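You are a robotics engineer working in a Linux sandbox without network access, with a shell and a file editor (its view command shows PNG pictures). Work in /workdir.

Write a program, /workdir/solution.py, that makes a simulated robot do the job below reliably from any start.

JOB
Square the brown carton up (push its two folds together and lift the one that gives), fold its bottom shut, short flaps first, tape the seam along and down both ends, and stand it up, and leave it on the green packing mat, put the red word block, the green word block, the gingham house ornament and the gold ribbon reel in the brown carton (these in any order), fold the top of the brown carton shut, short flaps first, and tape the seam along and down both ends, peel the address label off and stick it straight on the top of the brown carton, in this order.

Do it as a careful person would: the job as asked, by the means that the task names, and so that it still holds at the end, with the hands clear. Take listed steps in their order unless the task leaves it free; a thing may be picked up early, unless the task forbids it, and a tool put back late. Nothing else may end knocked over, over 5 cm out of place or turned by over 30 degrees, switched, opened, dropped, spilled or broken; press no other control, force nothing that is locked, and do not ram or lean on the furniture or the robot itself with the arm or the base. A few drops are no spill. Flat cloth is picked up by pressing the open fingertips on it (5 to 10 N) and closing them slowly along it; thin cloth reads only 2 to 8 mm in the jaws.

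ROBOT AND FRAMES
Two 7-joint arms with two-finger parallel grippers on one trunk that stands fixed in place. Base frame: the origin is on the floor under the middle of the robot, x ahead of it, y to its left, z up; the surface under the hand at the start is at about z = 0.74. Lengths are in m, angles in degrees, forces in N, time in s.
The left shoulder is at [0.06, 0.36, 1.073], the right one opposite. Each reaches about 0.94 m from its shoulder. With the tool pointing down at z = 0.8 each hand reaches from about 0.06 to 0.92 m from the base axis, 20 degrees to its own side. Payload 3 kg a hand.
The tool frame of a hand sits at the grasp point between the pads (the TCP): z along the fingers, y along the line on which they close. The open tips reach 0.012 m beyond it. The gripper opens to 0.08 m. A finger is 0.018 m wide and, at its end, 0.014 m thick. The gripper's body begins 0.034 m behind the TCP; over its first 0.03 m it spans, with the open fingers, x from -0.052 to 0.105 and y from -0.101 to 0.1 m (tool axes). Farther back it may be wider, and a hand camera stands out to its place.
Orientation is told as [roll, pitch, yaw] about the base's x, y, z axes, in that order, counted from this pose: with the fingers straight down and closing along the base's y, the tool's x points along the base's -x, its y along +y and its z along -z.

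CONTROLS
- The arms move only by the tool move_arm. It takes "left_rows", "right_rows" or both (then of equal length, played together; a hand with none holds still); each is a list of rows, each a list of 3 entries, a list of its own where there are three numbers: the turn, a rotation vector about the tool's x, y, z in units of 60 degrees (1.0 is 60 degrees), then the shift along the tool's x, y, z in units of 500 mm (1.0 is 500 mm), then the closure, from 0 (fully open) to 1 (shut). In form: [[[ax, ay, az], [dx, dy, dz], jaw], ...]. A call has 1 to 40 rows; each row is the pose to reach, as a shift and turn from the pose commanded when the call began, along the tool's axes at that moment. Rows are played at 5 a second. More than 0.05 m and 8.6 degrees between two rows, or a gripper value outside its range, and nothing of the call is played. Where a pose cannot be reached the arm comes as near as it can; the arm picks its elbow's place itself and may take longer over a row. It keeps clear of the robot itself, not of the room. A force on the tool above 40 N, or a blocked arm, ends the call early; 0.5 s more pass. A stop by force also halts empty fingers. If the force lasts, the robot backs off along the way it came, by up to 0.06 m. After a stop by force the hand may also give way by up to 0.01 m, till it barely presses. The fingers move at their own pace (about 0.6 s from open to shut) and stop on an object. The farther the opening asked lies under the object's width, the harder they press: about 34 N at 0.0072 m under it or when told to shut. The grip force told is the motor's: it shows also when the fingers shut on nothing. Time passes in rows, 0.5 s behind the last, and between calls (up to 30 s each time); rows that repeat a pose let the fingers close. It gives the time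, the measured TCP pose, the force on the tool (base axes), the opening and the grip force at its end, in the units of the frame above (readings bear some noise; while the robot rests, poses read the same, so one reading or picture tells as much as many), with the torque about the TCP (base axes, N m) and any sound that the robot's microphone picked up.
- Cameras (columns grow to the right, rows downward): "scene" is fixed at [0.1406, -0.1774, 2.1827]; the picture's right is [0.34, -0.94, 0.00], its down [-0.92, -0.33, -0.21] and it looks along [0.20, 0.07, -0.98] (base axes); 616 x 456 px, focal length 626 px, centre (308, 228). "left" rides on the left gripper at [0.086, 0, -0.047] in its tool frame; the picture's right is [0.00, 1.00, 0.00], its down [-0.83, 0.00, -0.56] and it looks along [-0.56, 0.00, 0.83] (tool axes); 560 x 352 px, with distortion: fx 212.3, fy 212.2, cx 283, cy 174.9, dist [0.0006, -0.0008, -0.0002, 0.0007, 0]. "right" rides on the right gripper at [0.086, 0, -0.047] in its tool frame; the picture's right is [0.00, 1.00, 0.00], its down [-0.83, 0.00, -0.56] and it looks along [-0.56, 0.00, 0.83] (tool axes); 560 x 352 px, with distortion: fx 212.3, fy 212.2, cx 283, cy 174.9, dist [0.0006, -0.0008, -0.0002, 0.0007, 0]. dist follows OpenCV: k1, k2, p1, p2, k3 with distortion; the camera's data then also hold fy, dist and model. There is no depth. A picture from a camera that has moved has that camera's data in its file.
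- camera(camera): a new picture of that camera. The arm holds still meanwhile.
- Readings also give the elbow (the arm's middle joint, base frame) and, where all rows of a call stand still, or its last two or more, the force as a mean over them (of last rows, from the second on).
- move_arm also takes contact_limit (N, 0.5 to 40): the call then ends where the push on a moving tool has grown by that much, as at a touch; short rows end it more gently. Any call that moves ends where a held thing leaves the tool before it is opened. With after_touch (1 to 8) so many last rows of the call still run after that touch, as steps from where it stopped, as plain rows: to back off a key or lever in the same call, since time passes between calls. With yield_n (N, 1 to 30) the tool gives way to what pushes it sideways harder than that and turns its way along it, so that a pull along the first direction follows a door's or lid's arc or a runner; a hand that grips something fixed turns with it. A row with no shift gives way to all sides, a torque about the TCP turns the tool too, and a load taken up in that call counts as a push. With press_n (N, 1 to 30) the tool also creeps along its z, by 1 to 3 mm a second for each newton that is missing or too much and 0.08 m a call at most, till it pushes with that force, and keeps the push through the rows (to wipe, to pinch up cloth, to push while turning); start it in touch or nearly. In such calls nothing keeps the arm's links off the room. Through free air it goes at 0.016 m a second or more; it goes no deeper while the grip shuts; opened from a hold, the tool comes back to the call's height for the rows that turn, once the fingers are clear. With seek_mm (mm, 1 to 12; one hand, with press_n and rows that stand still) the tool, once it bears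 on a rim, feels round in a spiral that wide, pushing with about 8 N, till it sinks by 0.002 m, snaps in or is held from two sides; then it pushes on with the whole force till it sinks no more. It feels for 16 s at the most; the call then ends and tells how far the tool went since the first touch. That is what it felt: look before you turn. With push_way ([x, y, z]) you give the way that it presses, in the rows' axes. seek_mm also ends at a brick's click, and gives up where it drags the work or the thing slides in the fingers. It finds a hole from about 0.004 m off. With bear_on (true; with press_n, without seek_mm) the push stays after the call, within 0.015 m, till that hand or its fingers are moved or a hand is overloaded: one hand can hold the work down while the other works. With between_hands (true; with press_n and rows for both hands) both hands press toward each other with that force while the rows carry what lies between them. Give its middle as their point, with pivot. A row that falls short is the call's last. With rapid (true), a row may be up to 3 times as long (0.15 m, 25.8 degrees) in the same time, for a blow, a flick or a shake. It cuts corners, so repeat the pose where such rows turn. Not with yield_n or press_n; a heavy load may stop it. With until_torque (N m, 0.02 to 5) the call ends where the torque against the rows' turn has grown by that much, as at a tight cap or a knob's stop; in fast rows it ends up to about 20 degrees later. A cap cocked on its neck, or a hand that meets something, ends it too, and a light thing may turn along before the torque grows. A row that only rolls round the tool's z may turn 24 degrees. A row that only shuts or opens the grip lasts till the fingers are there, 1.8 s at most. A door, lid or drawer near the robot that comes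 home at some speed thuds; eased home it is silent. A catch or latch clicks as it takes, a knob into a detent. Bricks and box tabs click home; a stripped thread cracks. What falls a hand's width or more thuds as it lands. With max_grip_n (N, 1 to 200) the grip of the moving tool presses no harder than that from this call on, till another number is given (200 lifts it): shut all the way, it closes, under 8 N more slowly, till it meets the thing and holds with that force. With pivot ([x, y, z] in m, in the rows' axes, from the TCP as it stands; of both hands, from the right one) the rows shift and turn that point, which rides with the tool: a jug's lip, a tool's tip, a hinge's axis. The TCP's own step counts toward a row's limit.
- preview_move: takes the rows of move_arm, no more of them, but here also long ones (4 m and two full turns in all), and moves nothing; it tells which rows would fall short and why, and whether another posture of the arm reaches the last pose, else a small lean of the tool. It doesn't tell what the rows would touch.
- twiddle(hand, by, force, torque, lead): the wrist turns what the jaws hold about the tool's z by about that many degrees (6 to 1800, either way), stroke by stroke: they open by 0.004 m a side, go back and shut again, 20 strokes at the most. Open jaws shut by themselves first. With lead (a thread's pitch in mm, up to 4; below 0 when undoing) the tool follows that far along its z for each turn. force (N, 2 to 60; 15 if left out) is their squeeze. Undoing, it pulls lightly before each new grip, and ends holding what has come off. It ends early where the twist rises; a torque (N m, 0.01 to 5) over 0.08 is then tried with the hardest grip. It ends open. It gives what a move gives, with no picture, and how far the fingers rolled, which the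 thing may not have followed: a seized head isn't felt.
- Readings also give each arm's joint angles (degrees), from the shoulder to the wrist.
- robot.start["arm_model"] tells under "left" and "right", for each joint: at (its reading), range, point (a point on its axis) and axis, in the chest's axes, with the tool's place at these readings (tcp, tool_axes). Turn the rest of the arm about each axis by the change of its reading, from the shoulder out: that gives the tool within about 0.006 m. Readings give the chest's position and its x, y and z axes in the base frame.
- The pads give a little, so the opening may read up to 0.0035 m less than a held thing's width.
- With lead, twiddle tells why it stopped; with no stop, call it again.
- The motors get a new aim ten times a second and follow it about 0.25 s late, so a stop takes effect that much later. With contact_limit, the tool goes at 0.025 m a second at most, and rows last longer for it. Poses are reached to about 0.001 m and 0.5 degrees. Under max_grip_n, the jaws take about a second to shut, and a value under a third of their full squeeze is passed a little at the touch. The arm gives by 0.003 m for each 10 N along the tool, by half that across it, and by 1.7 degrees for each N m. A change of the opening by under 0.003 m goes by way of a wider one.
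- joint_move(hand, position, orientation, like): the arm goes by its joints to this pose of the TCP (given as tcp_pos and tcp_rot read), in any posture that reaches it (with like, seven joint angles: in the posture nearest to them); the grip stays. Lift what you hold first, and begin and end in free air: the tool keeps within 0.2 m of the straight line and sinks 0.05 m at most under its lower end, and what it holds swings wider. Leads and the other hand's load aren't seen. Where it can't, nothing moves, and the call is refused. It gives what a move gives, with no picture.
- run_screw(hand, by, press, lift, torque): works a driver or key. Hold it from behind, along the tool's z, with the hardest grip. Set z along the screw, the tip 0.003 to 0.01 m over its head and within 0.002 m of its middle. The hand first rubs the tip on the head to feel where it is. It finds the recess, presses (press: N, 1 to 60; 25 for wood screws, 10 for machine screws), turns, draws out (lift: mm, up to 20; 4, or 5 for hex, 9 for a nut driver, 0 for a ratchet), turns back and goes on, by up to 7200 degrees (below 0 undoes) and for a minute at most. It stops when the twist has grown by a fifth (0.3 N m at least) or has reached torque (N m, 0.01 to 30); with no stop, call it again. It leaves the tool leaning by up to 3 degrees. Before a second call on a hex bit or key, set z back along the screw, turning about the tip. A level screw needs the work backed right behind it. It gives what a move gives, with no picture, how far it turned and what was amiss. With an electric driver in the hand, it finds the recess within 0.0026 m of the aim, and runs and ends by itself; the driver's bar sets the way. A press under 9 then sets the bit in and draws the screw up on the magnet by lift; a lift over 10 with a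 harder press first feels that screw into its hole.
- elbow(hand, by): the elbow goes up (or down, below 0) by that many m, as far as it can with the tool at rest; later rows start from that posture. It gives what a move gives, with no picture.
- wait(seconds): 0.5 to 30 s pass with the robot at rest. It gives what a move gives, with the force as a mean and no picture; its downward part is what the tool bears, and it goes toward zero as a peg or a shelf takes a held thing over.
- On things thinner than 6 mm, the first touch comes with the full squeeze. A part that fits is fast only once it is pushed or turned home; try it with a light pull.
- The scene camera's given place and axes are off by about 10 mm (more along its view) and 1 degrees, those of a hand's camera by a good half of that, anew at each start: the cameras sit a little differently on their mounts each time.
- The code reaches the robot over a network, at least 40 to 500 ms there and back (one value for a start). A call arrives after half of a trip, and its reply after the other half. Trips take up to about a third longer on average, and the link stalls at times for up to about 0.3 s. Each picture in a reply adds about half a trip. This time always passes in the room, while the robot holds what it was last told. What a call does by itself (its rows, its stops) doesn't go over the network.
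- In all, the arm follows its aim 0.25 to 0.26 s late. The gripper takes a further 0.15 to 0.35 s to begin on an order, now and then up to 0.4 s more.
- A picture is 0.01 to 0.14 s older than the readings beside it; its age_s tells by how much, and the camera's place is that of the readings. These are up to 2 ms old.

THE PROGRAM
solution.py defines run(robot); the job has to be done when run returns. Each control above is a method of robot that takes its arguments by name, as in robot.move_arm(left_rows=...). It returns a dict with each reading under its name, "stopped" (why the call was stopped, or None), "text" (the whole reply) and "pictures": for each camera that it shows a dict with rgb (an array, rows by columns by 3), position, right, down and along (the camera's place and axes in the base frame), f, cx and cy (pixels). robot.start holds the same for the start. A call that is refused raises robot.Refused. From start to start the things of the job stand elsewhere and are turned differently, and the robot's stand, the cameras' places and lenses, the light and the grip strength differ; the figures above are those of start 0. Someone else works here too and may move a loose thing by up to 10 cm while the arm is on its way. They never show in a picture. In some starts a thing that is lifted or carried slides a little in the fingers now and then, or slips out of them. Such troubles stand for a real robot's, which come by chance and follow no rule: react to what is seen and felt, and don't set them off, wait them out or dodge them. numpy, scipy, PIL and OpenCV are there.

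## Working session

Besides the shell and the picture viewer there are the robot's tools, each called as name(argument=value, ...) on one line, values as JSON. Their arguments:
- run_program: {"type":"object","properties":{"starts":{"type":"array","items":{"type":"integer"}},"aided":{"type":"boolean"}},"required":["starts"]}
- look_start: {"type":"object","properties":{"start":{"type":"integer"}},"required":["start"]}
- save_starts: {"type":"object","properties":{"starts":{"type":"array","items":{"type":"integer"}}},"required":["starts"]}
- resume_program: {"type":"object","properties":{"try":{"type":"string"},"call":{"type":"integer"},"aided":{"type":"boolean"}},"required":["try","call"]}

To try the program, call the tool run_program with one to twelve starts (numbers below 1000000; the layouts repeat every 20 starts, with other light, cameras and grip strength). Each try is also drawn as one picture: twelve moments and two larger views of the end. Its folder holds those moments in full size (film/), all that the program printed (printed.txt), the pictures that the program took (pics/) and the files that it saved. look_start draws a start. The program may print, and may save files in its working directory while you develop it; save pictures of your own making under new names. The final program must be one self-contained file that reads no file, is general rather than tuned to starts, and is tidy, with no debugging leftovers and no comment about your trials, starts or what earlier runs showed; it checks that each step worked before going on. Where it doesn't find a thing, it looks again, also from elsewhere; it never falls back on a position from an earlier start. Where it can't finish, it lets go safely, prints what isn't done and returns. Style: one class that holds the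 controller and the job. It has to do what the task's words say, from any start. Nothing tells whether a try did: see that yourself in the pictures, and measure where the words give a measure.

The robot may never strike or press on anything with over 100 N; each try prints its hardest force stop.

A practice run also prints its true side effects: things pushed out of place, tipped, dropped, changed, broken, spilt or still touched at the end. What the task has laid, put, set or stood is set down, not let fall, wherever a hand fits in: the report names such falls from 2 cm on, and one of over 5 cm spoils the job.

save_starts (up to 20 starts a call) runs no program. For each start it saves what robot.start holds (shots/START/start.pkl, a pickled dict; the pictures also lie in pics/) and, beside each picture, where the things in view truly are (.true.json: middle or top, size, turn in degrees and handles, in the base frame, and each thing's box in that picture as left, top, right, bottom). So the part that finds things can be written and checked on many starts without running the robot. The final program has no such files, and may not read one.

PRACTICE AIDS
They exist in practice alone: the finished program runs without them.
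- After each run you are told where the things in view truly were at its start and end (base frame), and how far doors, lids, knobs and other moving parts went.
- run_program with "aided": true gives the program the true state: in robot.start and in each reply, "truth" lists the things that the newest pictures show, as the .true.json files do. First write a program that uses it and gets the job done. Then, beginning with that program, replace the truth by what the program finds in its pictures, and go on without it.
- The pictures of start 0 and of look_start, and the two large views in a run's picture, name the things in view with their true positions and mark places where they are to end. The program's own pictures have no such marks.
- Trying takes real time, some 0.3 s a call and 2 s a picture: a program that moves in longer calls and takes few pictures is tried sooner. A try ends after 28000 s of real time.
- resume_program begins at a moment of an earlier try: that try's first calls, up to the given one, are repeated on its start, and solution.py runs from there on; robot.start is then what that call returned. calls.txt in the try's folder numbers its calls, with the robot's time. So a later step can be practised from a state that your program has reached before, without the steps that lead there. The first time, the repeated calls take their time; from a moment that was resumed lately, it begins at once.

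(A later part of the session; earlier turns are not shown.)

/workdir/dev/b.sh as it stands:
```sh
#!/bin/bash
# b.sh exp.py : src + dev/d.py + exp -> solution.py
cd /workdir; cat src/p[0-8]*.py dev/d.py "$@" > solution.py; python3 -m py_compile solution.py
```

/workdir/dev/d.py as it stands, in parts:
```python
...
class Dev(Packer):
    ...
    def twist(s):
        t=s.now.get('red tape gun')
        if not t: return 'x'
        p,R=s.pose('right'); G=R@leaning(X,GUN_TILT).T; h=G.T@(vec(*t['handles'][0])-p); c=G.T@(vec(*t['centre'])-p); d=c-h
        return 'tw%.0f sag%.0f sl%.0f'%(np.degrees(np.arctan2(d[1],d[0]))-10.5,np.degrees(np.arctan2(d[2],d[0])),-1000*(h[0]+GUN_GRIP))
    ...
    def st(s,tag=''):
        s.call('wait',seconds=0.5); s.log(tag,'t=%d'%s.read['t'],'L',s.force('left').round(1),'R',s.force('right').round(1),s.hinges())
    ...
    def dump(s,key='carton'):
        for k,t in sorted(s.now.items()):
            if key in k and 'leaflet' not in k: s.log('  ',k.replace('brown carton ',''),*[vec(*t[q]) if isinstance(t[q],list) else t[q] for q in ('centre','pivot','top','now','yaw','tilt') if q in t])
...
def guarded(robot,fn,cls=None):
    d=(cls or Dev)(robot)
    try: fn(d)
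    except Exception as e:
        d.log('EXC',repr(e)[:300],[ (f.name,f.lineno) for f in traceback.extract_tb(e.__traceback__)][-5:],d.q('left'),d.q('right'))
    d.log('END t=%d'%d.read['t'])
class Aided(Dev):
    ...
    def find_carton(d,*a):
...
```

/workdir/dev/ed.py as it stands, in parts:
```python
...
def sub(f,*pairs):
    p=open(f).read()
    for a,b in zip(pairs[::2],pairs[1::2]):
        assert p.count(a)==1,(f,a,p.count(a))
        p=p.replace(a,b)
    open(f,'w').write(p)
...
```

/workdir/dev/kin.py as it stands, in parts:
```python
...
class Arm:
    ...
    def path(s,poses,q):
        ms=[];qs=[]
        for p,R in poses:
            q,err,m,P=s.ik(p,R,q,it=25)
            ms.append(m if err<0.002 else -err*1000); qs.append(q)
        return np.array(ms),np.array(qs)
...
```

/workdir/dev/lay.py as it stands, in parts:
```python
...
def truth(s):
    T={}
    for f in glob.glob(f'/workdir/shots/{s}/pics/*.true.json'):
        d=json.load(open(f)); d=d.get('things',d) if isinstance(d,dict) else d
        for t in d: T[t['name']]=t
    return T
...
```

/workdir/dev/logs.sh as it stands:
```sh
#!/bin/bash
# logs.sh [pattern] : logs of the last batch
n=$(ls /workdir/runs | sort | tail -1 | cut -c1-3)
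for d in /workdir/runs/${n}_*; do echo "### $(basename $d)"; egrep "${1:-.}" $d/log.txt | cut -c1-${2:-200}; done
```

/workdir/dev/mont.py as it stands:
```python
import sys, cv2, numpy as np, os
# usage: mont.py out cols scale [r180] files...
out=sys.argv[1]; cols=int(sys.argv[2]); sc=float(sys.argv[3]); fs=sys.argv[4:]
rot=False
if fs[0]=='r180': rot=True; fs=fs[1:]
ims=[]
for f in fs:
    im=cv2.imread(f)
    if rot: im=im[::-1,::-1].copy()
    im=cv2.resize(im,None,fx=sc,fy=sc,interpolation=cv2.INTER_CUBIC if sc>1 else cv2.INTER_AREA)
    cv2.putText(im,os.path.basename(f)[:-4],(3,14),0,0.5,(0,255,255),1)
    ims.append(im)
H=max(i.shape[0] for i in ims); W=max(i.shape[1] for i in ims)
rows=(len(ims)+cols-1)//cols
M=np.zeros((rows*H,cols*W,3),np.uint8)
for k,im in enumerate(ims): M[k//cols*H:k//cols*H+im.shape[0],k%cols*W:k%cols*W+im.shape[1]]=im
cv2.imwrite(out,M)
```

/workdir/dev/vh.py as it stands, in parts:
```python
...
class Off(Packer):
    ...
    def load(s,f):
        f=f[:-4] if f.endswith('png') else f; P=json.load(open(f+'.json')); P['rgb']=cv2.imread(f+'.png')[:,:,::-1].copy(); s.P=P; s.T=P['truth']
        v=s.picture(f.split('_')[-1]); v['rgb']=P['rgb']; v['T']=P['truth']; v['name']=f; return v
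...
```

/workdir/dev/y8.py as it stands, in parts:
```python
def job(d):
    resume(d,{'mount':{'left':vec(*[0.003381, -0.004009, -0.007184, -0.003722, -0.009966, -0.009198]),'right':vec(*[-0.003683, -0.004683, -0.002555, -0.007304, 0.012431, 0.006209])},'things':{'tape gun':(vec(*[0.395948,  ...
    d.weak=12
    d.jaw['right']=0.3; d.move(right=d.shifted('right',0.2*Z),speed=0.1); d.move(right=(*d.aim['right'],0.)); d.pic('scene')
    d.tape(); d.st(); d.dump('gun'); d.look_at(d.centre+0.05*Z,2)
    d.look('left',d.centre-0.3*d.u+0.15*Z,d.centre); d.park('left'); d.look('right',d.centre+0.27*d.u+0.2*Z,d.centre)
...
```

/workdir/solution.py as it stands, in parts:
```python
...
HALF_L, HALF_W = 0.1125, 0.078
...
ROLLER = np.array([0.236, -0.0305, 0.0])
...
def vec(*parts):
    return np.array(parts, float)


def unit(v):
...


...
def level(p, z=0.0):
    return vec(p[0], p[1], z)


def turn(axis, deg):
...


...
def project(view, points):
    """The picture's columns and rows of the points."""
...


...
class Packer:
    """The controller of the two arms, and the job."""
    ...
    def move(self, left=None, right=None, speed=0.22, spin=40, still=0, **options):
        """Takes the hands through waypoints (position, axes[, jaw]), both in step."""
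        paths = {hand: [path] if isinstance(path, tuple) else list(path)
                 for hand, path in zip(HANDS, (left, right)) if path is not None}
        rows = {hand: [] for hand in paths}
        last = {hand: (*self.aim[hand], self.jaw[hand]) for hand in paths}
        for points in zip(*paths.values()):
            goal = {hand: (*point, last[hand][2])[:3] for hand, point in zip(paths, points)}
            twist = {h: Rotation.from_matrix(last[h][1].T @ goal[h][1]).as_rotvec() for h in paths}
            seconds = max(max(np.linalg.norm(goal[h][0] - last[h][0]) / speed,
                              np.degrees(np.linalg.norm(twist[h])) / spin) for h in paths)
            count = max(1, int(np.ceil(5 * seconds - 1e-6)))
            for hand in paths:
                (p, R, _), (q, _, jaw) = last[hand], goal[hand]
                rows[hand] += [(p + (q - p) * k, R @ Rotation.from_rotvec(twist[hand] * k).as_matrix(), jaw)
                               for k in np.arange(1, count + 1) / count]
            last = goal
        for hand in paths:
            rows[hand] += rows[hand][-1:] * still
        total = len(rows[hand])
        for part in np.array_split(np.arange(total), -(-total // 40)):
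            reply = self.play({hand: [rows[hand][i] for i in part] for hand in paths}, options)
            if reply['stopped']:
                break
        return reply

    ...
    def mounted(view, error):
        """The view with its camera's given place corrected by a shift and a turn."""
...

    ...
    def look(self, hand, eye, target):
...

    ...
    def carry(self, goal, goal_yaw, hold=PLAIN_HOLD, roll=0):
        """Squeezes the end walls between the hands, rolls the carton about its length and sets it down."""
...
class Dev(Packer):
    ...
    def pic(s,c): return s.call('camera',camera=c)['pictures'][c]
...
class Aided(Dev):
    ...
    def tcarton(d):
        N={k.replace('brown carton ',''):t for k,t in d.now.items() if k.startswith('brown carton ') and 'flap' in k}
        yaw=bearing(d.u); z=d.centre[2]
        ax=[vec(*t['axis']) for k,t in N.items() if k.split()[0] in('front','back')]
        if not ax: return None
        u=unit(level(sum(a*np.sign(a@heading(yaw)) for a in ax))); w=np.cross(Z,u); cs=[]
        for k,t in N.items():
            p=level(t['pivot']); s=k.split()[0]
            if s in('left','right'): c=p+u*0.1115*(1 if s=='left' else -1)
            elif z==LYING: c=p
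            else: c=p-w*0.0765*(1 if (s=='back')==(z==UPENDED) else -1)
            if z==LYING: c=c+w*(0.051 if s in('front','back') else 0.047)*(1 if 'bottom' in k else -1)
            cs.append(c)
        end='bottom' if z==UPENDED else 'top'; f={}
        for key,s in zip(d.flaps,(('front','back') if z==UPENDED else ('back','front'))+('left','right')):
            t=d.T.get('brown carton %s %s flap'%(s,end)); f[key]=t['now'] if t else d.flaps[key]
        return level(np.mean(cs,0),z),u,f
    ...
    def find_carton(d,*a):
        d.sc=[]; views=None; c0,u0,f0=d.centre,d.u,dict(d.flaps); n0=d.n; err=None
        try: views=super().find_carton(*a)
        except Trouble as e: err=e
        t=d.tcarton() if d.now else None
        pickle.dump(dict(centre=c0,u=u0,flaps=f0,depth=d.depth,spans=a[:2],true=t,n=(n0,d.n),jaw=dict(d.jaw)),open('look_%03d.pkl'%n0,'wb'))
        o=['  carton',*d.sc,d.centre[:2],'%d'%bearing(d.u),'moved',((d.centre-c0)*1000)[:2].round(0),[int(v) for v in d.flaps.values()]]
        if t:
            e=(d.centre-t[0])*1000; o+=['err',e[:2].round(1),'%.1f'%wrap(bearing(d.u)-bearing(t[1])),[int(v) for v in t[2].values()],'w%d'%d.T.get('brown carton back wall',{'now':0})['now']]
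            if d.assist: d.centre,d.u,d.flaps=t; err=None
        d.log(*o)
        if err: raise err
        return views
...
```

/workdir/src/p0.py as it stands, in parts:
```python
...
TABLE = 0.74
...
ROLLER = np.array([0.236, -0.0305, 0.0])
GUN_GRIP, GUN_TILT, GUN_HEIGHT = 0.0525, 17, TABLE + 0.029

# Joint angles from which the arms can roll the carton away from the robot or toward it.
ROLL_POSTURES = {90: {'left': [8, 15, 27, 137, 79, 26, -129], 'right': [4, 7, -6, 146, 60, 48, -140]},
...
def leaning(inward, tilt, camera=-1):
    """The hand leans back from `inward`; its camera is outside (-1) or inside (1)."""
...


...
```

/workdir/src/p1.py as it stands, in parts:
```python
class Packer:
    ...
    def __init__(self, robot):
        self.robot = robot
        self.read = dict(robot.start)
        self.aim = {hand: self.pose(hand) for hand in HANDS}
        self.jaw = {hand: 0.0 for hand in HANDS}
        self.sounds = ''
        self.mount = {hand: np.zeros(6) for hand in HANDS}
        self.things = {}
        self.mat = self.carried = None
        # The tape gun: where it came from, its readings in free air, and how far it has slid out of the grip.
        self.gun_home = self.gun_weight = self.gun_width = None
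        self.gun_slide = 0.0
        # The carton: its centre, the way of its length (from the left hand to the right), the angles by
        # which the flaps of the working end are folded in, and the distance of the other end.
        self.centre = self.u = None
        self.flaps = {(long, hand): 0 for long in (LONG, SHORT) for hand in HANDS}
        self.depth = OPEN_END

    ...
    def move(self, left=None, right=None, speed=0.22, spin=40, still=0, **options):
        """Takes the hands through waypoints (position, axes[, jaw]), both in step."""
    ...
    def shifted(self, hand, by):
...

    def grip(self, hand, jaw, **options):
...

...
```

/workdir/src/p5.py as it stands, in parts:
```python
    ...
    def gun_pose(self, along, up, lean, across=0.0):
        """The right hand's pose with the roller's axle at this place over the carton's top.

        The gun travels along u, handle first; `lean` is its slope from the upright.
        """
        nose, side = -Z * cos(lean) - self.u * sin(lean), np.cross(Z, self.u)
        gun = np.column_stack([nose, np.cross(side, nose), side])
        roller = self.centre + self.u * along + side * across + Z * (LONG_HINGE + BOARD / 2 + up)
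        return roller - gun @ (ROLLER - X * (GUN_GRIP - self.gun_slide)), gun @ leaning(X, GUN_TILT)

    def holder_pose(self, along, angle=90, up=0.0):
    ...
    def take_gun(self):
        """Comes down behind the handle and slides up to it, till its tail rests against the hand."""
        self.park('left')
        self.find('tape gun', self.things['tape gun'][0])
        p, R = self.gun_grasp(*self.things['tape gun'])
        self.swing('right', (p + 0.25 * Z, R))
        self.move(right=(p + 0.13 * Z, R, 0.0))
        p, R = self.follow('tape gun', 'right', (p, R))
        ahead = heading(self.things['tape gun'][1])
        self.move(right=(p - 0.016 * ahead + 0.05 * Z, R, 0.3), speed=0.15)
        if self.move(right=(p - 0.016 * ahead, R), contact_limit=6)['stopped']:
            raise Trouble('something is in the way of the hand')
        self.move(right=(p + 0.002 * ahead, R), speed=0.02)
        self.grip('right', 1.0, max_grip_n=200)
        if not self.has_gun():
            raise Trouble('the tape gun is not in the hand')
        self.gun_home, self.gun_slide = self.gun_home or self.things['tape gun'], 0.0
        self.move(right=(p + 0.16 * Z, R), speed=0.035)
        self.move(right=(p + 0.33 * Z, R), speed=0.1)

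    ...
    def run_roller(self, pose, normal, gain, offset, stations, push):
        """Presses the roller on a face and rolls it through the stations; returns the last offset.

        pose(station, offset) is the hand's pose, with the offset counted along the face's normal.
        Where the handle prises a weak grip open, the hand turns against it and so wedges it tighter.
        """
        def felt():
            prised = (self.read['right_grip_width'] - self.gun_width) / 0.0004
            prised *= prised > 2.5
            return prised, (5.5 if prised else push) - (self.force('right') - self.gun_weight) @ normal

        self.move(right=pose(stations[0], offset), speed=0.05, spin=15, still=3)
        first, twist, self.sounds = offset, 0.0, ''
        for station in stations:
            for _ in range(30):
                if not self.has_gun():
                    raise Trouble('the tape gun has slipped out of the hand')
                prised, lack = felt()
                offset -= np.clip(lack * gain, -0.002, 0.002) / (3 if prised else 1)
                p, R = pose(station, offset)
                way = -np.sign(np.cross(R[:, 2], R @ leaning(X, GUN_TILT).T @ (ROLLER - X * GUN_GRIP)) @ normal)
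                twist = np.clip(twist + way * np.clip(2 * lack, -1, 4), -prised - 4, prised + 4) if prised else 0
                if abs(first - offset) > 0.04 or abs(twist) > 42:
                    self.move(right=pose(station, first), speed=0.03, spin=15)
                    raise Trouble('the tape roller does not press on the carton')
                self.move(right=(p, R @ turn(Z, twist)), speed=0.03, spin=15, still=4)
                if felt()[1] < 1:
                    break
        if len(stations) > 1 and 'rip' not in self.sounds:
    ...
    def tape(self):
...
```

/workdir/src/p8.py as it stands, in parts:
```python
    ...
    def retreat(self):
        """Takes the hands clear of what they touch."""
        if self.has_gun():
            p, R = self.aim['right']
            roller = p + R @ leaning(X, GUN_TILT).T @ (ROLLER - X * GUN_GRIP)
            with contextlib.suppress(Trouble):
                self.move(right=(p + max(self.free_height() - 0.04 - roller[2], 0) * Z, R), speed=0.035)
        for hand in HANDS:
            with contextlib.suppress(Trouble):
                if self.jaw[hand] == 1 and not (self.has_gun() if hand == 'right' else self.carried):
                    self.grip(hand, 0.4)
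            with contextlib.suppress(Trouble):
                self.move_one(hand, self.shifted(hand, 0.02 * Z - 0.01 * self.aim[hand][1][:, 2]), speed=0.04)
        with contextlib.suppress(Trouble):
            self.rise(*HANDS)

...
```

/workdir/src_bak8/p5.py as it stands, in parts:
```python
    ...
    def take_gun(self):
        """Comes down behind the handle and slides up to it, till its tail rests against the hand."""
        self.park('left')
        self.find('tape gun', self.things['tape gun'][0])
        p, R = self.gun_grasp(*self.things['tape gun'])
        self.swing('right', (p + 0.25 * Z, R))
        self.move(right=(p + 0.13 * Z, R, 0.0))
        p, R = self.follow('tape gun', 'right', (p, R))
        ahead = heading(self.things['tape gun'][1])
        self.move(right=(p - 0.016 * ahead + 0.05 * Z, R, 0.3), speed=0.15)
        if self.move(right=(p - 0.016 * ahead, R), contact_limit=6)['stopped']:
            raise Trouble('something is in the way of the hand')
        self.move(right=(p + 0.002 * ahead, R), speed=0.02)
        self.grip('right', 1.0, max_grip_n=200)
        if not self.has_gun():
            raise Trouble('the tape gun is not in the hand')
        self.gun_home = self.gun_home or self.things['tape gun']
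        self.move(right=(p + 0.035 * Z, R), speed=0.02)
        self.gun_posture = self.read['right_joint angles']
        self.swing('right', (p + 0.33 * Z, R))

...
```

```bash
cd /workdir; dev/logs.sh . 420
```

```text
### 076_start121
#5   gun True 0.78 [0.395,-0.558] -5 err [0.,-2.,1.]
#8   gun True 0.78 [0.395,-0.558] -5 err [0.,-2.,1.]
#41   roller 0 0 1 2 3 3 3 3 3/24 3/25 4/27r 4/28 4/30 5/31 5/32r 5/34 5/34 5/35r off115.4 tw29 sag3 sl-11 [-128.,17.,-12.]
#48   roller 0 0 0 1 3 7r off21.7 tw-0 sag4 sl-12 [-106.,14.,12.]
#70   roller 7 7 8r 6 3r 6 6 4r 4 5 6 6 6 6 6 6 6 5/23r 5 4/23r 5/24 5/24 off2.2 tw-8 sag6 sl-12 [-1.,18.,12.]
#72  ! heard: rip, rip
#98   roller 2/23 5/24r 5/24 6/25 5/25r 13/26 13/27r 17/26r 4/24r 4/23 4 9 8r 5 8 5r 8 5 5 7 4r 6 6 6 4 6/23 off-0.6 tw6 sag6 sl-7 [103.,16.,14.]
#125   roller 1 0 0 0 0 0 0 0 0 0 1 1 2/24 3/26r 4/28 5/28 5/29 6/31 4/31 6/32 3/32 7/33 5/33 off111.1 tw-27 sag6 sl-16 [125.,21.,-66.]
#126  ! heard: snap
#142   carton 0.50 0.50 [0.548,-0.139] -146 moved [8.,-10.] [90, 90, 91, 90] err [0.5,-1.1] 0.7 [90, 90, 91, 91] w91
#142   taped True
#143  t=806 L [-0.2,-0.,0.1] R [0.2,0.3,0.3] bbf=90 bw=91 fbf=90 ftf=0 lbf=91 lw=88 rbf=91 rw=88
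#147   refusal it found no way there; nothing moved
#147   REFUSED left [38,-7,1,112,16,62,24] [0.77,-0.011,0.93] None [2,-27,4,129,22,76,-9]
#148   refusal it found no way there; nothing moved
#148   REFUSED left [35,31,-2,47,1,102,34] [0.77,-0.011,0.93] None [2,-27,4,129,22,76,-9]
#149   refusal it found no way there; nothing moved
#149   REFUSED left [28,19,-4,56,2,105,24] [0.77,-0.011,0.93] None [2,-27,4,129,22,76,-9]
#149 EXC Trouble('the left arm finds no way') [('guarded', 1539), ('job', 1652), ('look', 601), ('swing', 380)] [28,19,-4,56,2,105,24] [2,-27,4,129,22,76,-9]
#149 END t=813
```

```bash
cd /workdir; grep -A3 "roller" runs/071_start13[018]/log.txt | grep "carton" | cut -c1-150; ls runs/076_start121/*.png | tr '\n' ' '; cd runs/076_start121; python3 ../../dev/mont.py ../../view/a.png 2 1.3 p14[0-9]*.png; python3 - <<'E'
import json
last=None
for l in open('truth.jsonl'):
    d=json.loads(l)
    for t in d['truth']:
        if t['name']=='brown carton front bottom flap':
            if t['pivot']!=last: print(d['n'],t['pivot'],t['now'],end='; ')
            last=t['pivot']
E
```

```text
runs/071_start130/log.txt-#303   carton 0.48 0.48 [0.543,-0.141] -146 moved [2.,-2.] [90, 90, 91, 90] err [1.2,-0.2] -0.3 [90, 90, 93, 93] w89
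runs/071_start130/log.txt-#625   carton 0.55 0.55 [0.541,-0.13] -144 moved [0.,-1.] [90, 90, 88, 91] err [1.2,-0.3] 0.3 [90, 90, 93, 93] w89
runs/071_start131/log.txt-#300   carton 0.50 0.50 [0.542,-0.132] -145 moved [1.,-3.] [90, 90, 91, 90] err [-0.9,-0.6] -0.3 [90, 90, 93, 92] w89
runs/071_start131/log.txt-#640   carton 0.52 0.52 [0.54,-0.13] -144 moved [-0.,-1.] [90, 90, 90, 90] err [-1.,0.6] 0.5 [90, 90, 92, 92] w89
runs/071_start138/log.txt-#312   carton 0.55 0.55 [0.543,-0.141] -146 moved [2.,-7.] [90, 90, 90, 88] err [1.6,0.6] -0.1 [90, 90, 91, 91] w90
runs/076_start121/film.png runs/076_start121/p003_scene.png runs/076_start121/p005_right.png runs/076_start121/p008_right.png runs/076_start121/p140_left.png runs/076_start121/p142_right.png runs/076_start121/p145_left.png runs/076_start121/p147_right.png 0 [0.504, -0.072, 0.917] 47.6; 20 [0.506, -0.072, 0.917] 81.2; 39 [0.505, -0.072, 0.917] 90.4; 71 [0.505, -0.071, 0.917] 90.4; 77 [0.505, -0.072, 0.917] 90.4; 78 [0.506, -0.072, 0.917] 90.4; 79 [0.506, -0.073, 0.917] 90.4; 81 [0.506, -0.072, 0.917] 90.4; 86 [0.506, -0.073, 0.917] 90.4; 102 [0.507, -0.074, 0.917] 90.4; 122 [0.508, -0.074, 0.917] 90.4; 124 [0.508, -0.073, 0.917] 90.4; 128 [0.507, -0.073, 0.917] 90.4; 
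```

View /workdir/view/a.png

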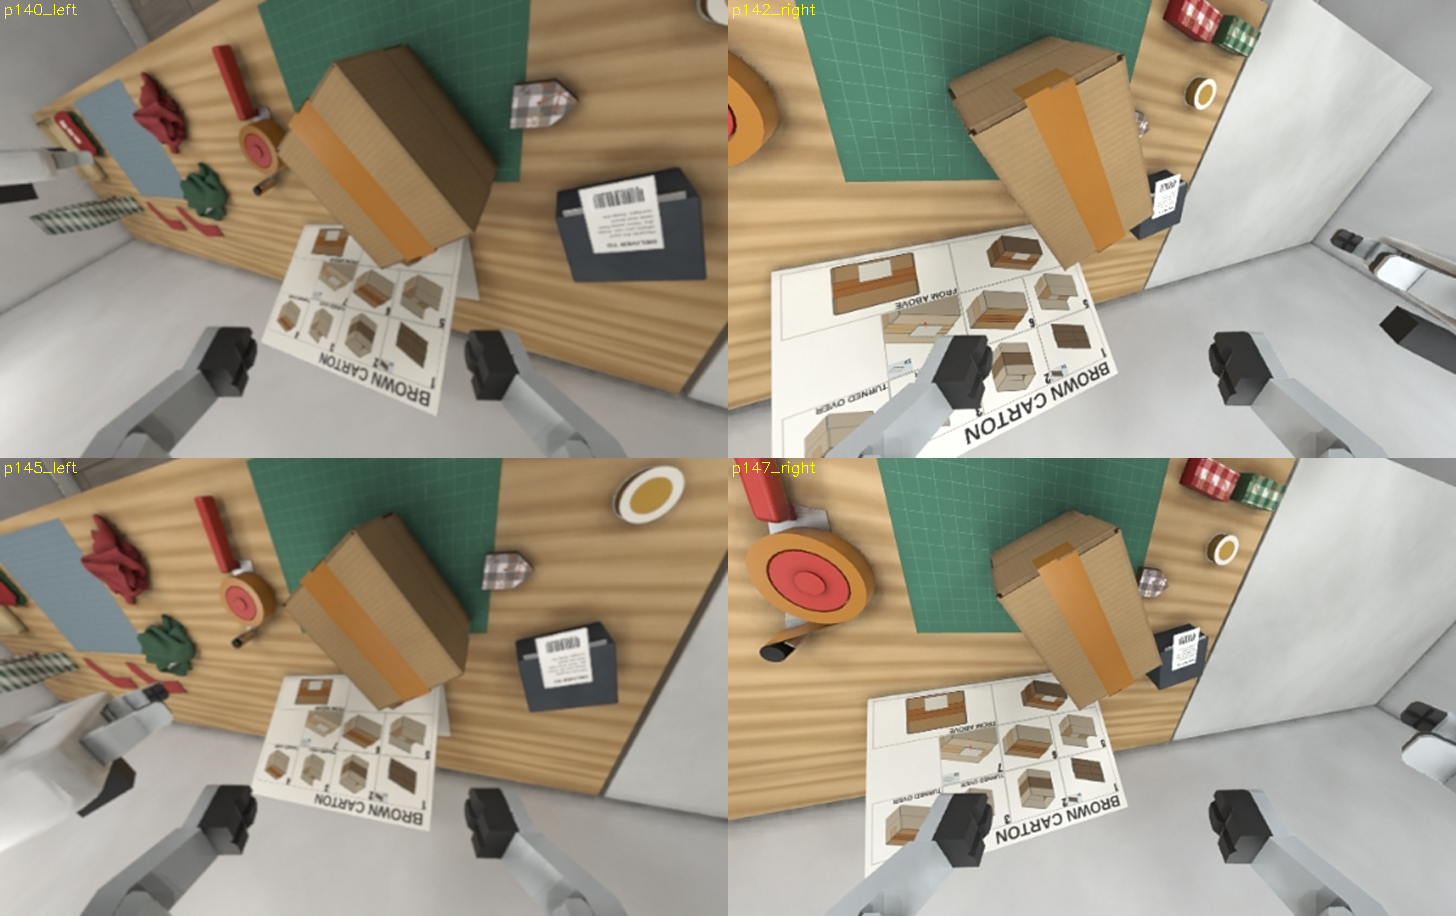

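```bash
cd /workdir; cat > dev/tail.py <<'E'
# tail.py out  pic.json ... : rectified views of the carton's top and end walls
import sys,json; sys.path.insert(0,'/workdir')
from solution import *
def rect(js,c=None,yaw=None):
    d=json.load(open(js)); im=cv2.imread(js[:-4]+'png'); T=d['truth']
    end='bottom' if T['brown carton back wall']['centre'][2]>0.85 else 'top'
    a,b=[vec(*T['brown carton %s %s flap'%(s,end)]['pivot']) for s in('front','back')]
    c=(a+b)/2+Z*0.0015; w=unit(level(a-b)); w*=np.sign(w@vec(1,-1,0)); u=np.cross(w,Z)
    view=dict(given=(vec(*d['position']),np.column_stack([d[k] for k in('right','down','along')])),f=d['f'],fy=d['fy'],cx=d['cx'],cy=d['cy'])
    Packer.mounted(view,vec(*d['mount']))
    s=np.arange(-0.21,0.21,0.001); t=np.arange(-0.08,0.08,0.001)
    P=c+u*np.clip(s,-HALF_L,HALF_L)[None,:,None]-Z*np.maximum(abs(s)-HALF_L,0)[None,:,None]+w*t[:,None,None]
    x,y=project(view,P); o=cv2.remap(im,x.astype(np.float32),y.astype(np.float32),cv2.INTER_CUBIC)
    for sg in(-1,1):
        if (view['eye']-c)@u*sg<HALF_L+0.01: o[:,(s*sg>HALF_L)]//=4
        for k in range(0,9,2): cv2.line(o,(int(210+sg*(112.5+10*k)),0),(int(210+sg*(112.5+10*k)),25),(255,255,255),1)
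    cv2.line(o,(0,80),(420,80),(255,0,0),1) if 0 else None
    for x0 in (100,210,320): cv2.line(o,(x0-5,80),(x0+5,80),(255,0,0),1)
    cv2.putText(o,js.split('/')[-2][4:]+js.split('/')[-1][:7],(100,150),0,0.4,(255,255,255)); return o
ims=[rect(j) for j in sys.argv[1:]]; ims+=[ims[0]*0]*(-len(ims)%3)
cv2.imwrite('/workdir/view/a.png',np.vstack([np.hstack(ims[i:i+3]) for i in range(0,len(ims),3)]))
E
ls runs/071_start13[01]/p30*.json runs/071_start13[01]/p29[89]*.json runs/071_start13[01]/p6[234]*.json | tr '\n' ' '; python3 dev/tail.py runs/076_start121/p14[027]*.json runs/071_start130/p30[13]*.json runs/071_start131/p298*.json runs/071_start131/p300*.json runs/071_start130/p62[35]*.json runs/071_start131/p638*.json runs/071_start131/p640*.json
```

```text
runs/071_start130/p301_left.json runs/071_start130/p303_right.json runs/071_start130/p623_left.json runs/071_start130/p625_right.json runs/071_start130/p639_left.json runs/071_start130/p641_right.json runs/071_start130/p644_left.json runs/071_start130/p646_left.json runs/071_start131/p298_left.json runs/071_start131/p300_right.json runs/071_start131/p638_left.json runs/071_start131/p640_right.json 
```

View /workdir/view/a.png

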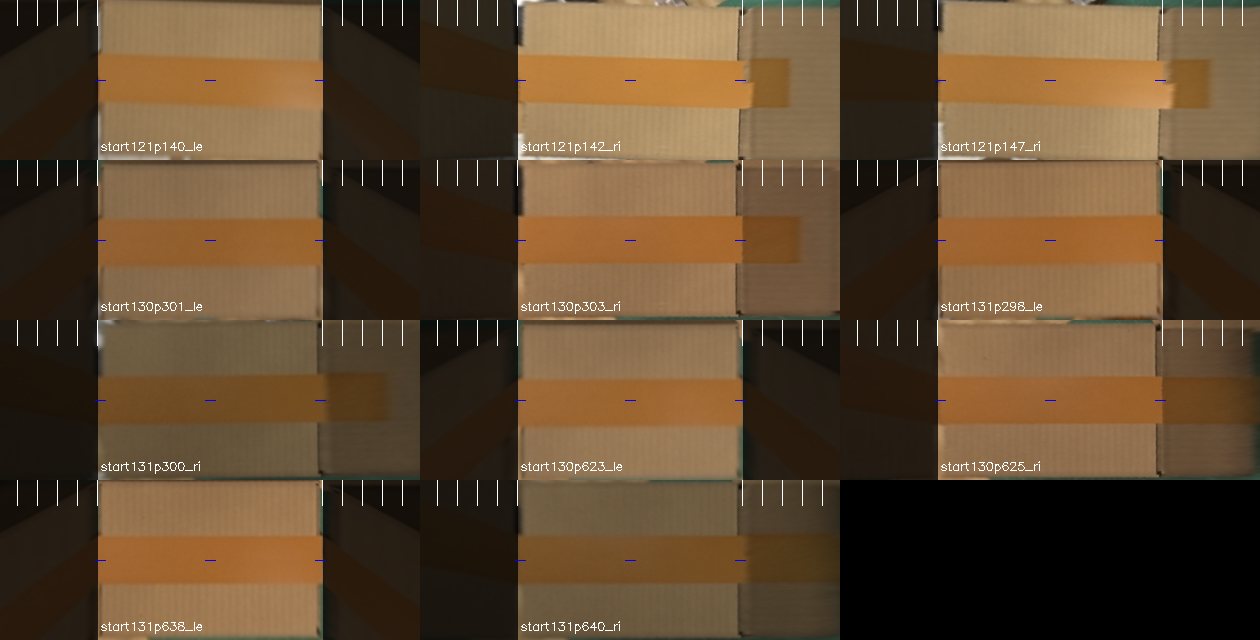

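```bash
cd /workdir; ls runs/071_start130/ | grep -E "p6|p7" | grep png | tr '\n' ' '; python3 - <<'E'
import cv2,numpy as np
fs=['runs/071_start130/p625_right.png','runs/071_start131/p640_right.png','runs/071_start130/p641_right.png','runs/071_start130/p303_right.png']
ims=[cv2.resize(cv2.imread(f)[0:220,140:440],None,fx=2.2,fy=2.2,interpolation=cv2.INTER_CUBIC) for f in fs]
cv2.imwrite('view/a.png',np.vstack([np.hstack(ims[:2]),np.hstack(ims[2:])]))
E
```

```text
p623_left.png p625_right.png p639_left.png p641_right.png p644_left.png p646_left.png p657_right.png p665_left.png p667_right.png 
```

View /workdir/view/a.png

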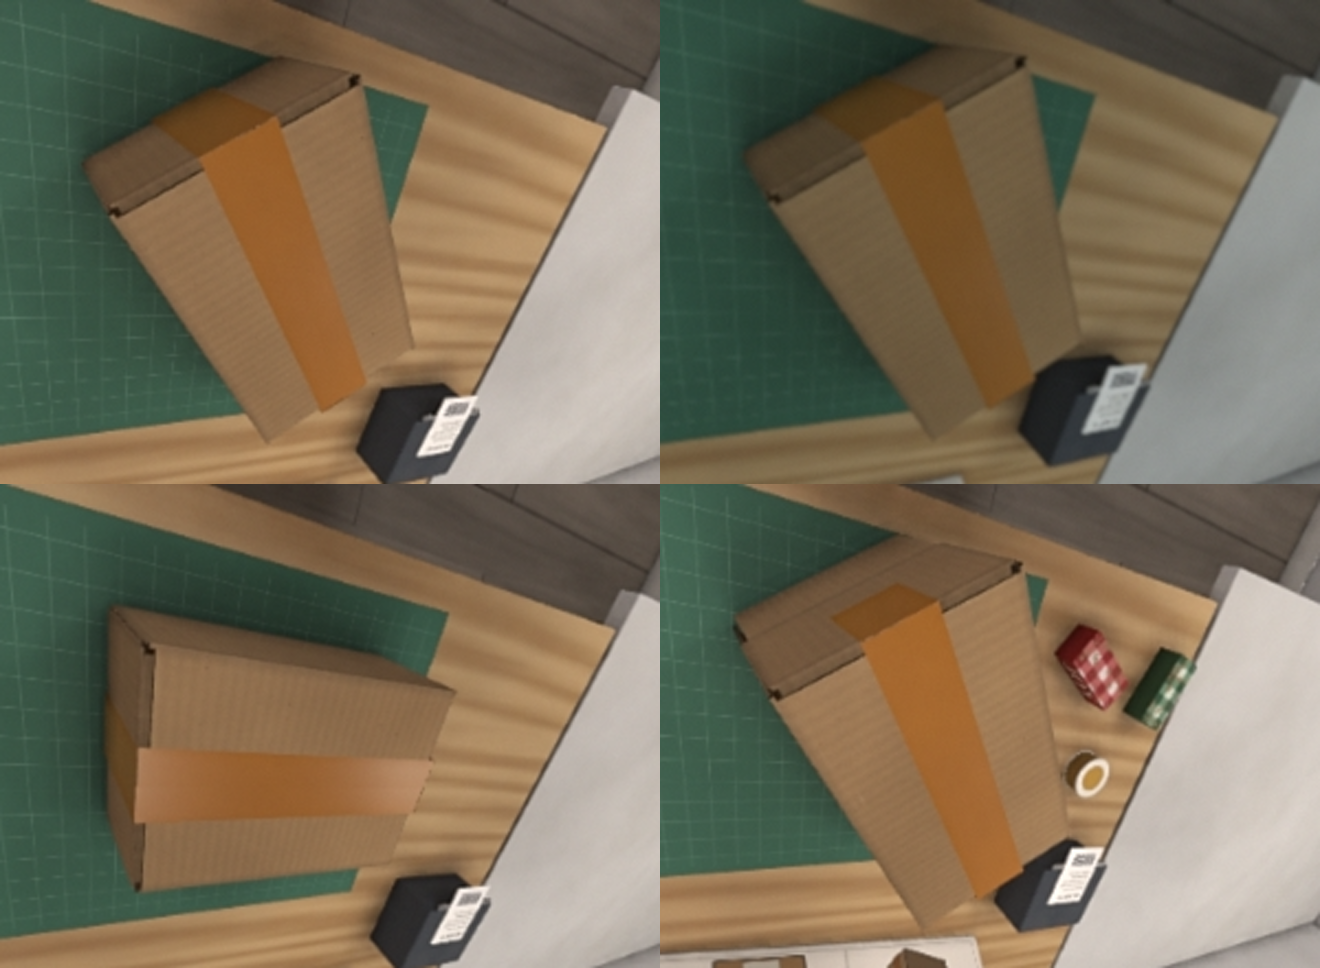

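```bash
cd /workdir; cat > dev/rp.py <<'E'
import sys,json; sys.path.insert(0,'/workdir')
from solution import *
T={}; a,b=int(sys.argv[2]),int(sys.argv[3]); out=[]
for l in open(sys.argv[1]+'/truth.jsonl'):
    d=json.loads(l); T.update({t['name']:t for t in d['truth']})
    if a<=d['n']<=b and 'red tape gun' in [t['name'] for t in d['truth']]:
        end=sys.argv[4] if len(sys.argv)>4 else 'bottom'
        A,B=[vec(*T['brown carton %s %s flap'%(s,end)]['pivot']) for s in('front','back')]
        C=(A+B)/2+Z*0.0015; w=unit(level(A-B)); w*=np.sign(w@vec(1,-1,0)); u=np.cross(w,Z)
        t=T['red tape gun']; h=vec(*t['handles'][0]); c=vec(*t['centre'])-h; side=unit(w-unit(c)*(w@unit(c)))
        gx=turn(side,-10.5)@unit(c); r=h+gx*ROLLER[0]+np.cross(side,gx)*ROLLER[1]-C
        out.append('%d:(%.0f,%.0f,%.0f)l%.0f'%(d['n'],1000*r@u,1000*r@w,1000*r[2],np.degrees(np.arctan2(-gx@u,-gx[2]))))
print(' '.join(out))
E
python3 dev/rp.py runs/076_start121 23 127; echo;  python3 dev/rp.py runs/071_start131 271 286;  echo;  python3 dev/rp.py runs/071_start131 613 626 top
```

```text
23:(-144,-33,-44)l3 24:(-132,-33,-45)l3 25:(-128,-34,-43)l2 26:(-130,-33,-45)l3 27:(-131,-34,-45)l4 28:(-130,-34,-45)l5 29:(-129,-34,-45)l5 30:(-131,-32,-46)l6 31:(-129,-32,-45)l6 32:(-128,-29,-46)l6 33:(-130,-25,-48)l7 34:(-131,-23,-49)l7 35:(-128,-21,-49)l7 36:(-128,-17,-50)l7 37:(-128,-14,-51)l7 38:(-129,-14,-41)l7 39:(-128,-10,-32)l7 40:(-129,-11,-22)l7 41:(-129,-9,-13)l7 42:(-107,-11,21)l3 43:(-107,-10,19)l3 44:(-107,-10,17)l3 45:(-108,-11,15)l3 46:(-108,-11,12)l3 47:(-108,-11,11)l3 48:(-107,-10,12)l3 49:(-107,-10,12)l3 50:(-107,-10,12)l3 51:(-94,-9,11)l-2 52:(-81,-9,10)l-8 53:(-69,-10,11)l-14 54:(-69,-10,11)l-14 55:(-68,-8,11)l-14 56:(-56,-8,10)l-19 57:(-56,-8,10)l-19 58:(-54,-6,10)l-19 59:(-54,-6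,10)l-19 60:(-54,-6,10)l-19 61:(-51,-5,11)l-20 62:(-51,-7,10)l-21 63:(-51,-7,10)l-21 64:(-51,-7,10)l-21 65:(-50,-6,11)l-21 66:(-37,-5,10)l-25 67:(-25,-3,10)l-25 68:(-15,-0,11)l-25 69:(-17,-0,10)l-24 70:(-2,3,12)l-25 71:(-3,2,11)l-25 72:(-4,4,10)l-24 73:(-1,1,10)l-25 74:(-1,2,11)l-25 75:(10,5,10)l-19 76:(9,6,10)l-18 77:(21,7,10)l-12 78:(30,5,10)l-5 79:(47,5,11)l-1 80:(50,6,11)l8 81:(38,3,13)l22 82:(38,3,13)l22 83:(40,4,12)l22 84:(45,6,13)l20 85:(54,6,13)l27 86:(65,5,13)l34 87:(65,5,13)l34 88:(74,7,13)l41 89:(74,7,13)l41 90:(84,10,13)l48 91:(84,10,13)l48 92:(84,10,13)l48 93:(94,10,13)l55 94:(93,11,14)l56 95:(93,11,14)l56 96:(92,11,15)l57 97:(104,11,13)l59 98:(102,13,14)l59 99:(101,11,14)l59 100:(102,13,14)l59 101:(101,12,14)l59 102:(148,14,-19)l69 103:(145,14,-20)l69 104:(143,14,-20)l69 105:(140,13,-18)l69 106:(138,13,-18)l69 107:(136,12,-18)l69 108:(133,11,-18)l69 109:(132,12,-18)l69 110:(131,13,-18)l69 111:(128,11,-18)l69 112:(127,12,-18)l69 113:(125,13,-18)l69 114:(125,12,-21)l68 115:(125,14,-23)l67 116:(123,16,-22)l68 117:(124,16,-25)l67 118:(124,14,-25)l67 119:(124,15,-36)l67 120:(124,15,-36)l67 121:(123,16,-46)l67 122:(125,17,-46)l67 123:(125,17,-56)l66 124:(124,17,-54)l67 125:(125,18,-66)l66 126:(231,25,-51)l67 127:(292,78,59)l25

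271:(134,-4,-9)l67 272:(131,-4,-7)l68 273:(130,-3,-9)l67 274:(128,-3,-9)l67 275:(125,-3,-8)l68 276:(123,-2,-8)l68 277:(123,-4,-10)l67 278:(125,-3,-10)l67 279:(123,-4,-20)l67 280:(124,-4,-31)l67 281:(124,-5,-32)l67 282:(123,-6,-39)l67 283:(122,-5,-40)l67 284:(123,-4,-50)l67 285:(231,-2,-42)l67 286:(219,48,99)l50

613:(132,-4,-8)l68 614:(131,-4,-8)l68 615:(130,-3,-8)l67 616:(128,-4,-9)l67 617:(126,-4,-9)l67 618:(124,-3,-9)l67 619:(125,-3,-12)l67 620:(123,-0,-10)l67 621:(124,-2,-21)l67 622:(123,-4,-29)l67 623:(123,-3,-40)l67 624:(124,-4,-51)l67 625:(230,-5,-39)l68 626:(220,46,101)l50
```

```bash
cd /workdir; grep -B2 "== tape" runs/071_start121/log.txt | cut -c1-160; cut -c1-900 dev/s121.txt | grep -o "'centre.*'flaps"; python3 - <<'E'
import sys; sys.path.insert(0,'dev')
from ed import *
f='src/p5.py'
sub(f,"gun @ leaning(X, GUN_TILT)\n","gun @ leaning(X, GUN_TILT - self.gun_sag)\n",
"self.gun_home, self.gun_slide = self.gun_home or self.things['tape gun'], 0.0","self.gun_home = self.gun_home or self.things['tape gun']\n        self.gun_slide = self.gun_sag = 0.0",
"""                prised, lack = felt()
""","""                prised, lack = felt()
                self.gun_sag = max(self.gun_sag, 0.2 * prised)
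""",
"R @ leaning(X, GUN_TILT).T @ (ROLLER - X * GUN_GRIP)","R @ ROLLER_IN_HAND",
"""wedges it tighter.
""","""wedges it tighter;
        the gun then slews in the fingers by a fifth of that angle.
""","roller - gun @ (ROLLER - X * (GUN_GRIP - self.gun_slide))","roller - gun @ (ROLLER - X * (GUN_GRIP - self.gun_slide))")
sub('src/p8.py',"roller = p + R @ leaning(X, GUN_TILT).T @ (ROLLER - X * GUN_GRIP)","roller = p + R @ ROLLER_IN_HAND")
sub('src/p1.py',"how far it has slid out of the grip.","how far it has slid and slewed.","self.gun_slide = 0.0","self.gun_slide = self.gun_sag = 0.0")
sub('src/p0.py',"GUN_GRIP, GUN_TILT, GUN_HEIGHT = 0.0525, 17, TABLE + 0.029\n","GUN_GRIP, GUN_TILT, GUN_HEIGHT = 0.0525, 17, TABLE + 0.029\nROLLER_IN_HAND = np.array([-0.1755, -0.0305, 0.0536])\n")
sub('dev/d.py',"G=R@leaning(X,GUN_TILT).T;","G=R@leaning(X,GUN_TILT-s.gun_sag).T;")
s=open('/workdir/dev/s121.txt').read()
open('/workdir/dev/y8.py','w').write('def job(d):\n'+s+'''
    d.weak=11
    d.jaw['right']=0.3; d.move(right=d.shifted('right',0.2*Z),speed=0.1); d.move(right=(*d.aim['right'],0.)); d.find_carton()
    d.tape(); d.st(); d.dump('gun'); d.carry(d.centre,-100); d.look('left',d.centre+vec(0,0.3,0.2),d.centre); d.look('right',d.centre+vec(0,-0.3,0.2),d.centre)
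def run(robot): guarded(robot,job,Aided)
''')
E
dev/b.sh dev/y8.py; python3 -c "
from solution import *
print(leaning(X,GUN_TILT).T@(ROLLER-X*GUN_GRIP))"
```

```text
#236   carton 1.01 1.01 [0.54,-0.132] -144 moved [0.,-2.] [-50, -46, 91, 90] err [0.1,-2.5] 0.2 [-46, -48, 91, 92] w90
#248   carton 0.70 0.70 [0.54,-0.13] -143 moved [0.,2.] [49, 50, 91, 90] err [0.,-1.4] 0.3 [49, 50, 91, 92] w91
#248 == tape t=500
'centre':vec(*[0.540444, -0.129556, 0.866]),'u':vec(*[-0.805192, -0.593014, 0.0]),'flaps
[-0.17548192 -0.0305      0.05365021]
```

resume_program(try="071_start121", call=248, aided=true)

```text
start 121: the program ran to its end; ended at 798 s after 140 calls; force stops 0; side effects: none; picture: runs/077_start121/film.png
truly, at the start (base frame, m): green packing mat top [0.466, -0.185, 0.74], turned -90.0 degrees; red word block middle [0.34, 0.088, 0.758], turned -98.0 degrees; brown carton inside top [0.354, -0.174, 0.818], turned -73.0 degrees; green word block middle [0.342, 0.201, 0.758], turned 87.0 degrees; gingham house ornament middle [0.513, 0.034, 0.751], turned -8.0 degrees; gold ribbon reel middle [0.44, 0.174, 0.754], turned -46.0 degrees; address label middle [0.633, 0.122, 0.815], turned -73.0 degrees; brown carton back top flap middle [0.526, -0.278, 0.751], turned to 0.0 degrees (shut 90.0, open 0.0); brown carton back wall middle [0.441, -0.304, 0.751], turned to 178.0 degrees (shut 90.0, open 0.0); brown carton front top flap middle [0.482, -0.135, 0.742], turned to 0.0 degrees (shut 90.0, open 0.0); brown carton left top flap middle [0.468, -0.102, 0.748], turned to 0.0 degrees (shut 90.0, open 0.0); brown carton left wall middle [0.386, -0.127, 0.748], turned to 2.0 degrees (shut 90.0, open 0.0); label feeder middle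 [0.669, 0.133, 0.777], turned -73.0 degrees; brown carton back bottom flap middle [0.356, -0.33, 0.751], turned to 0.0 degrees (shut 90.0, open 0.0); brown carton front bottom flap middle [0.312, -0.187, 0.742], turned to 0.0 degrees (shut 90.0, open 0.0); brown carton left bottom flap middle [0.305, -0.152, 0.748], turned to 0.0 degrees (shut 90.0, open 0.0)
truly, at the end (base frame, m): brown carton middle [0.506, -0.077, 0.866], turned -145.0 degrees; green packing mat top [0.466, -0.185, 0.74], turned -90.0 degrees; red word block middle [0.34, 0.088, 0.758], turned -98.0 degrees; brown carton inside top [0.55, -0.14, 0.911], turned -145.0 degrees; green word block middle [0.342, 0.201, 0.758], turned 87.0 degrees; gingham house ornament middle [0.515, 0.037, 0.751], turned -3.0 degrees; gold ribbon reel middle [0.44, 0.174, 0.754], turned -46.0 degrees; address label middle [0.633, 0.122, 0.815], turned -73.0 degrees; red tape gun middle [0.305, -0.406, 0.769], turned -82.0 degrees; brown carton right bottom flap middle [0.488, -0.183, 0.912], turned to 91.3 degrees (shut 90.0, open 0.0); brown carton right wall middle [0.457, -0.204, 0.866], turned to 89.0 degrees (shut 90.0, open 0.0); brown carton front bottom flap middle [0.528, -0.108, 0.917], turned to 90.4 degrees (shut 90.0, open 0.0); label feeder middle [0.669, 0.133, 0.777], turned -73.0 degrees; brown carton back bottom flap middle [0.57, -0.173, 0.917], turned to 90.4 degrees (shut 90.0, open 0.0); brown carton back wall middle [0.591, -0.205, 0.866], turned to 91.0 degrees (shut 90.0, open 0.0); brown carton left bottom flap middle [0.609, -0.098, 0.912], turned to 91.6 degrees (shut 90.0, open 0.0)
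truly, parts that move: brown carton back top flap turns from 90 (shut) to 0 (open) degrees: 0 at the start, -0.2 to 1.6 on the way, 0.4 at the end; brown carton back wall turns from 90 (shut) to 0 (open) degrees: 178 at the start, 90.6 to 178 on the way, 91 at the end; brown carton front top flap turns from 90 (shut) to 0 (open) degrees: 0 at the start, 0 to 1.9 on the way, 1.2 at the end; brown carton left top flap turns from 90 (shut) to 0 (open) degrees: 0 at the start, 0 to 0 on the way, 0 at the end; brown carton left wall turns from 90 (shut) to 0 (open) degrees: 2 at the start, 2 to 87.6 on the way, 87.6 at the end; brown carton back bottom flap turns from 90 (shut) to 0 (open) degrees: 0 at the start, 0 to 90.4 on the way, 90.4 at the end; brown carton front bottom flap turns from 90 (shut) to 0 (open) degrees: 0 at the start, 0 to 90.4 on the way, 90.4 at the end; brown carton left bottom flap turns from 90 (shut) to 0 (open) degrees: 0 at the start, 0 to 91.7 on the way, 91.6 at the end
```

```bash
cd /workdir; dev/logs.sh . 420; python3 dev/tail.py $(ls runs/077*/p1*.json | tail -6)
```

```text
### 077_start121
#6   carton 0.70 0.70 [0.548,-0.136] -143 moved [8.,-6.] [49, 50, 91, 90] err [1.9,0.1] 0.6 [47, 50, 91, 91] w92
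#9   gun True 0.78 [0.395,-0.558] -5 err [-0.,-2.,1.]
#12   gun True 0.79 [0.395,-0.558] -5 err [-0.,-2.,1.]
#50   roller 0 0 0 0 0 2 2 2 3 3 3 3/23 3/24 3/26 4/27r 4/29 4/30 4/32 5/33 5/35 5/36r 5/36 5/36r off107.3 tw31 sag-4 sl-14 [-125.,-2.,-15.]
#56   roller 0 0 0 3 8r off23.7 tw-0 sag-1 sl-14 [-106.,-2.,11.]
#78   roller 8 8 7 5r 4 7 5r 4 6 5r 4 5 5 5 6 5/23 5/23r 5/23r 4/23 5/25 5/25r 5/25 off2.3 tw-11 sag1 sl-15 [-2.,4.,9.]
#108   roller 2/23 5/24r 4/25 6/26 7/26r 9/26r 9/27r 17/28r 17/27 1/24r 4/24 4 5 4 8 4 7 5r 7 4 6 5r 4 6 6 6 5 5/23 off-3.4 tw4 sag1 sl-4 [105.,2.,13.]
#134   roller 0 0 0 0 0 0 0 0 0 0 0 0/23 2/24 2/26 2/28r 5/30 5/31 5/31r 6/32 4/32 4/34 7/35 off110.2 tw-30 sag3 sl-17 [126.,12.,-66.]
#135  ! heard: snap
#140  ! heard: thud|stopped in row 12 (right hand): the held thing left the tool; the commanded pose is now the measured one
#140 EXC Trouble('a move was stopped: stopped in row 12 (right hand): the held thing left the tool; the commanded pose is now the measured one') [('job', 1655), ('tape', 1158), ('return_gun', 1055), ('move', 315), ('play', 338)] [17,-24,0,142,0,62,18] [-62,-47,38,152,40,59,-44]
#140 END t=798
ls: cannot access 'runs/077*/p1*.json': No such file or directory
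Traceback (most recent call last):
  File "/workdir/dev/tail.py", line 20, in <module>
    ims=[rect(j) for j in sys.argv[1:]]; ims+=[ims[0]*0]*(-len(ims)%3)
                                               ~~~^^^
IndexError: list index out of range
```

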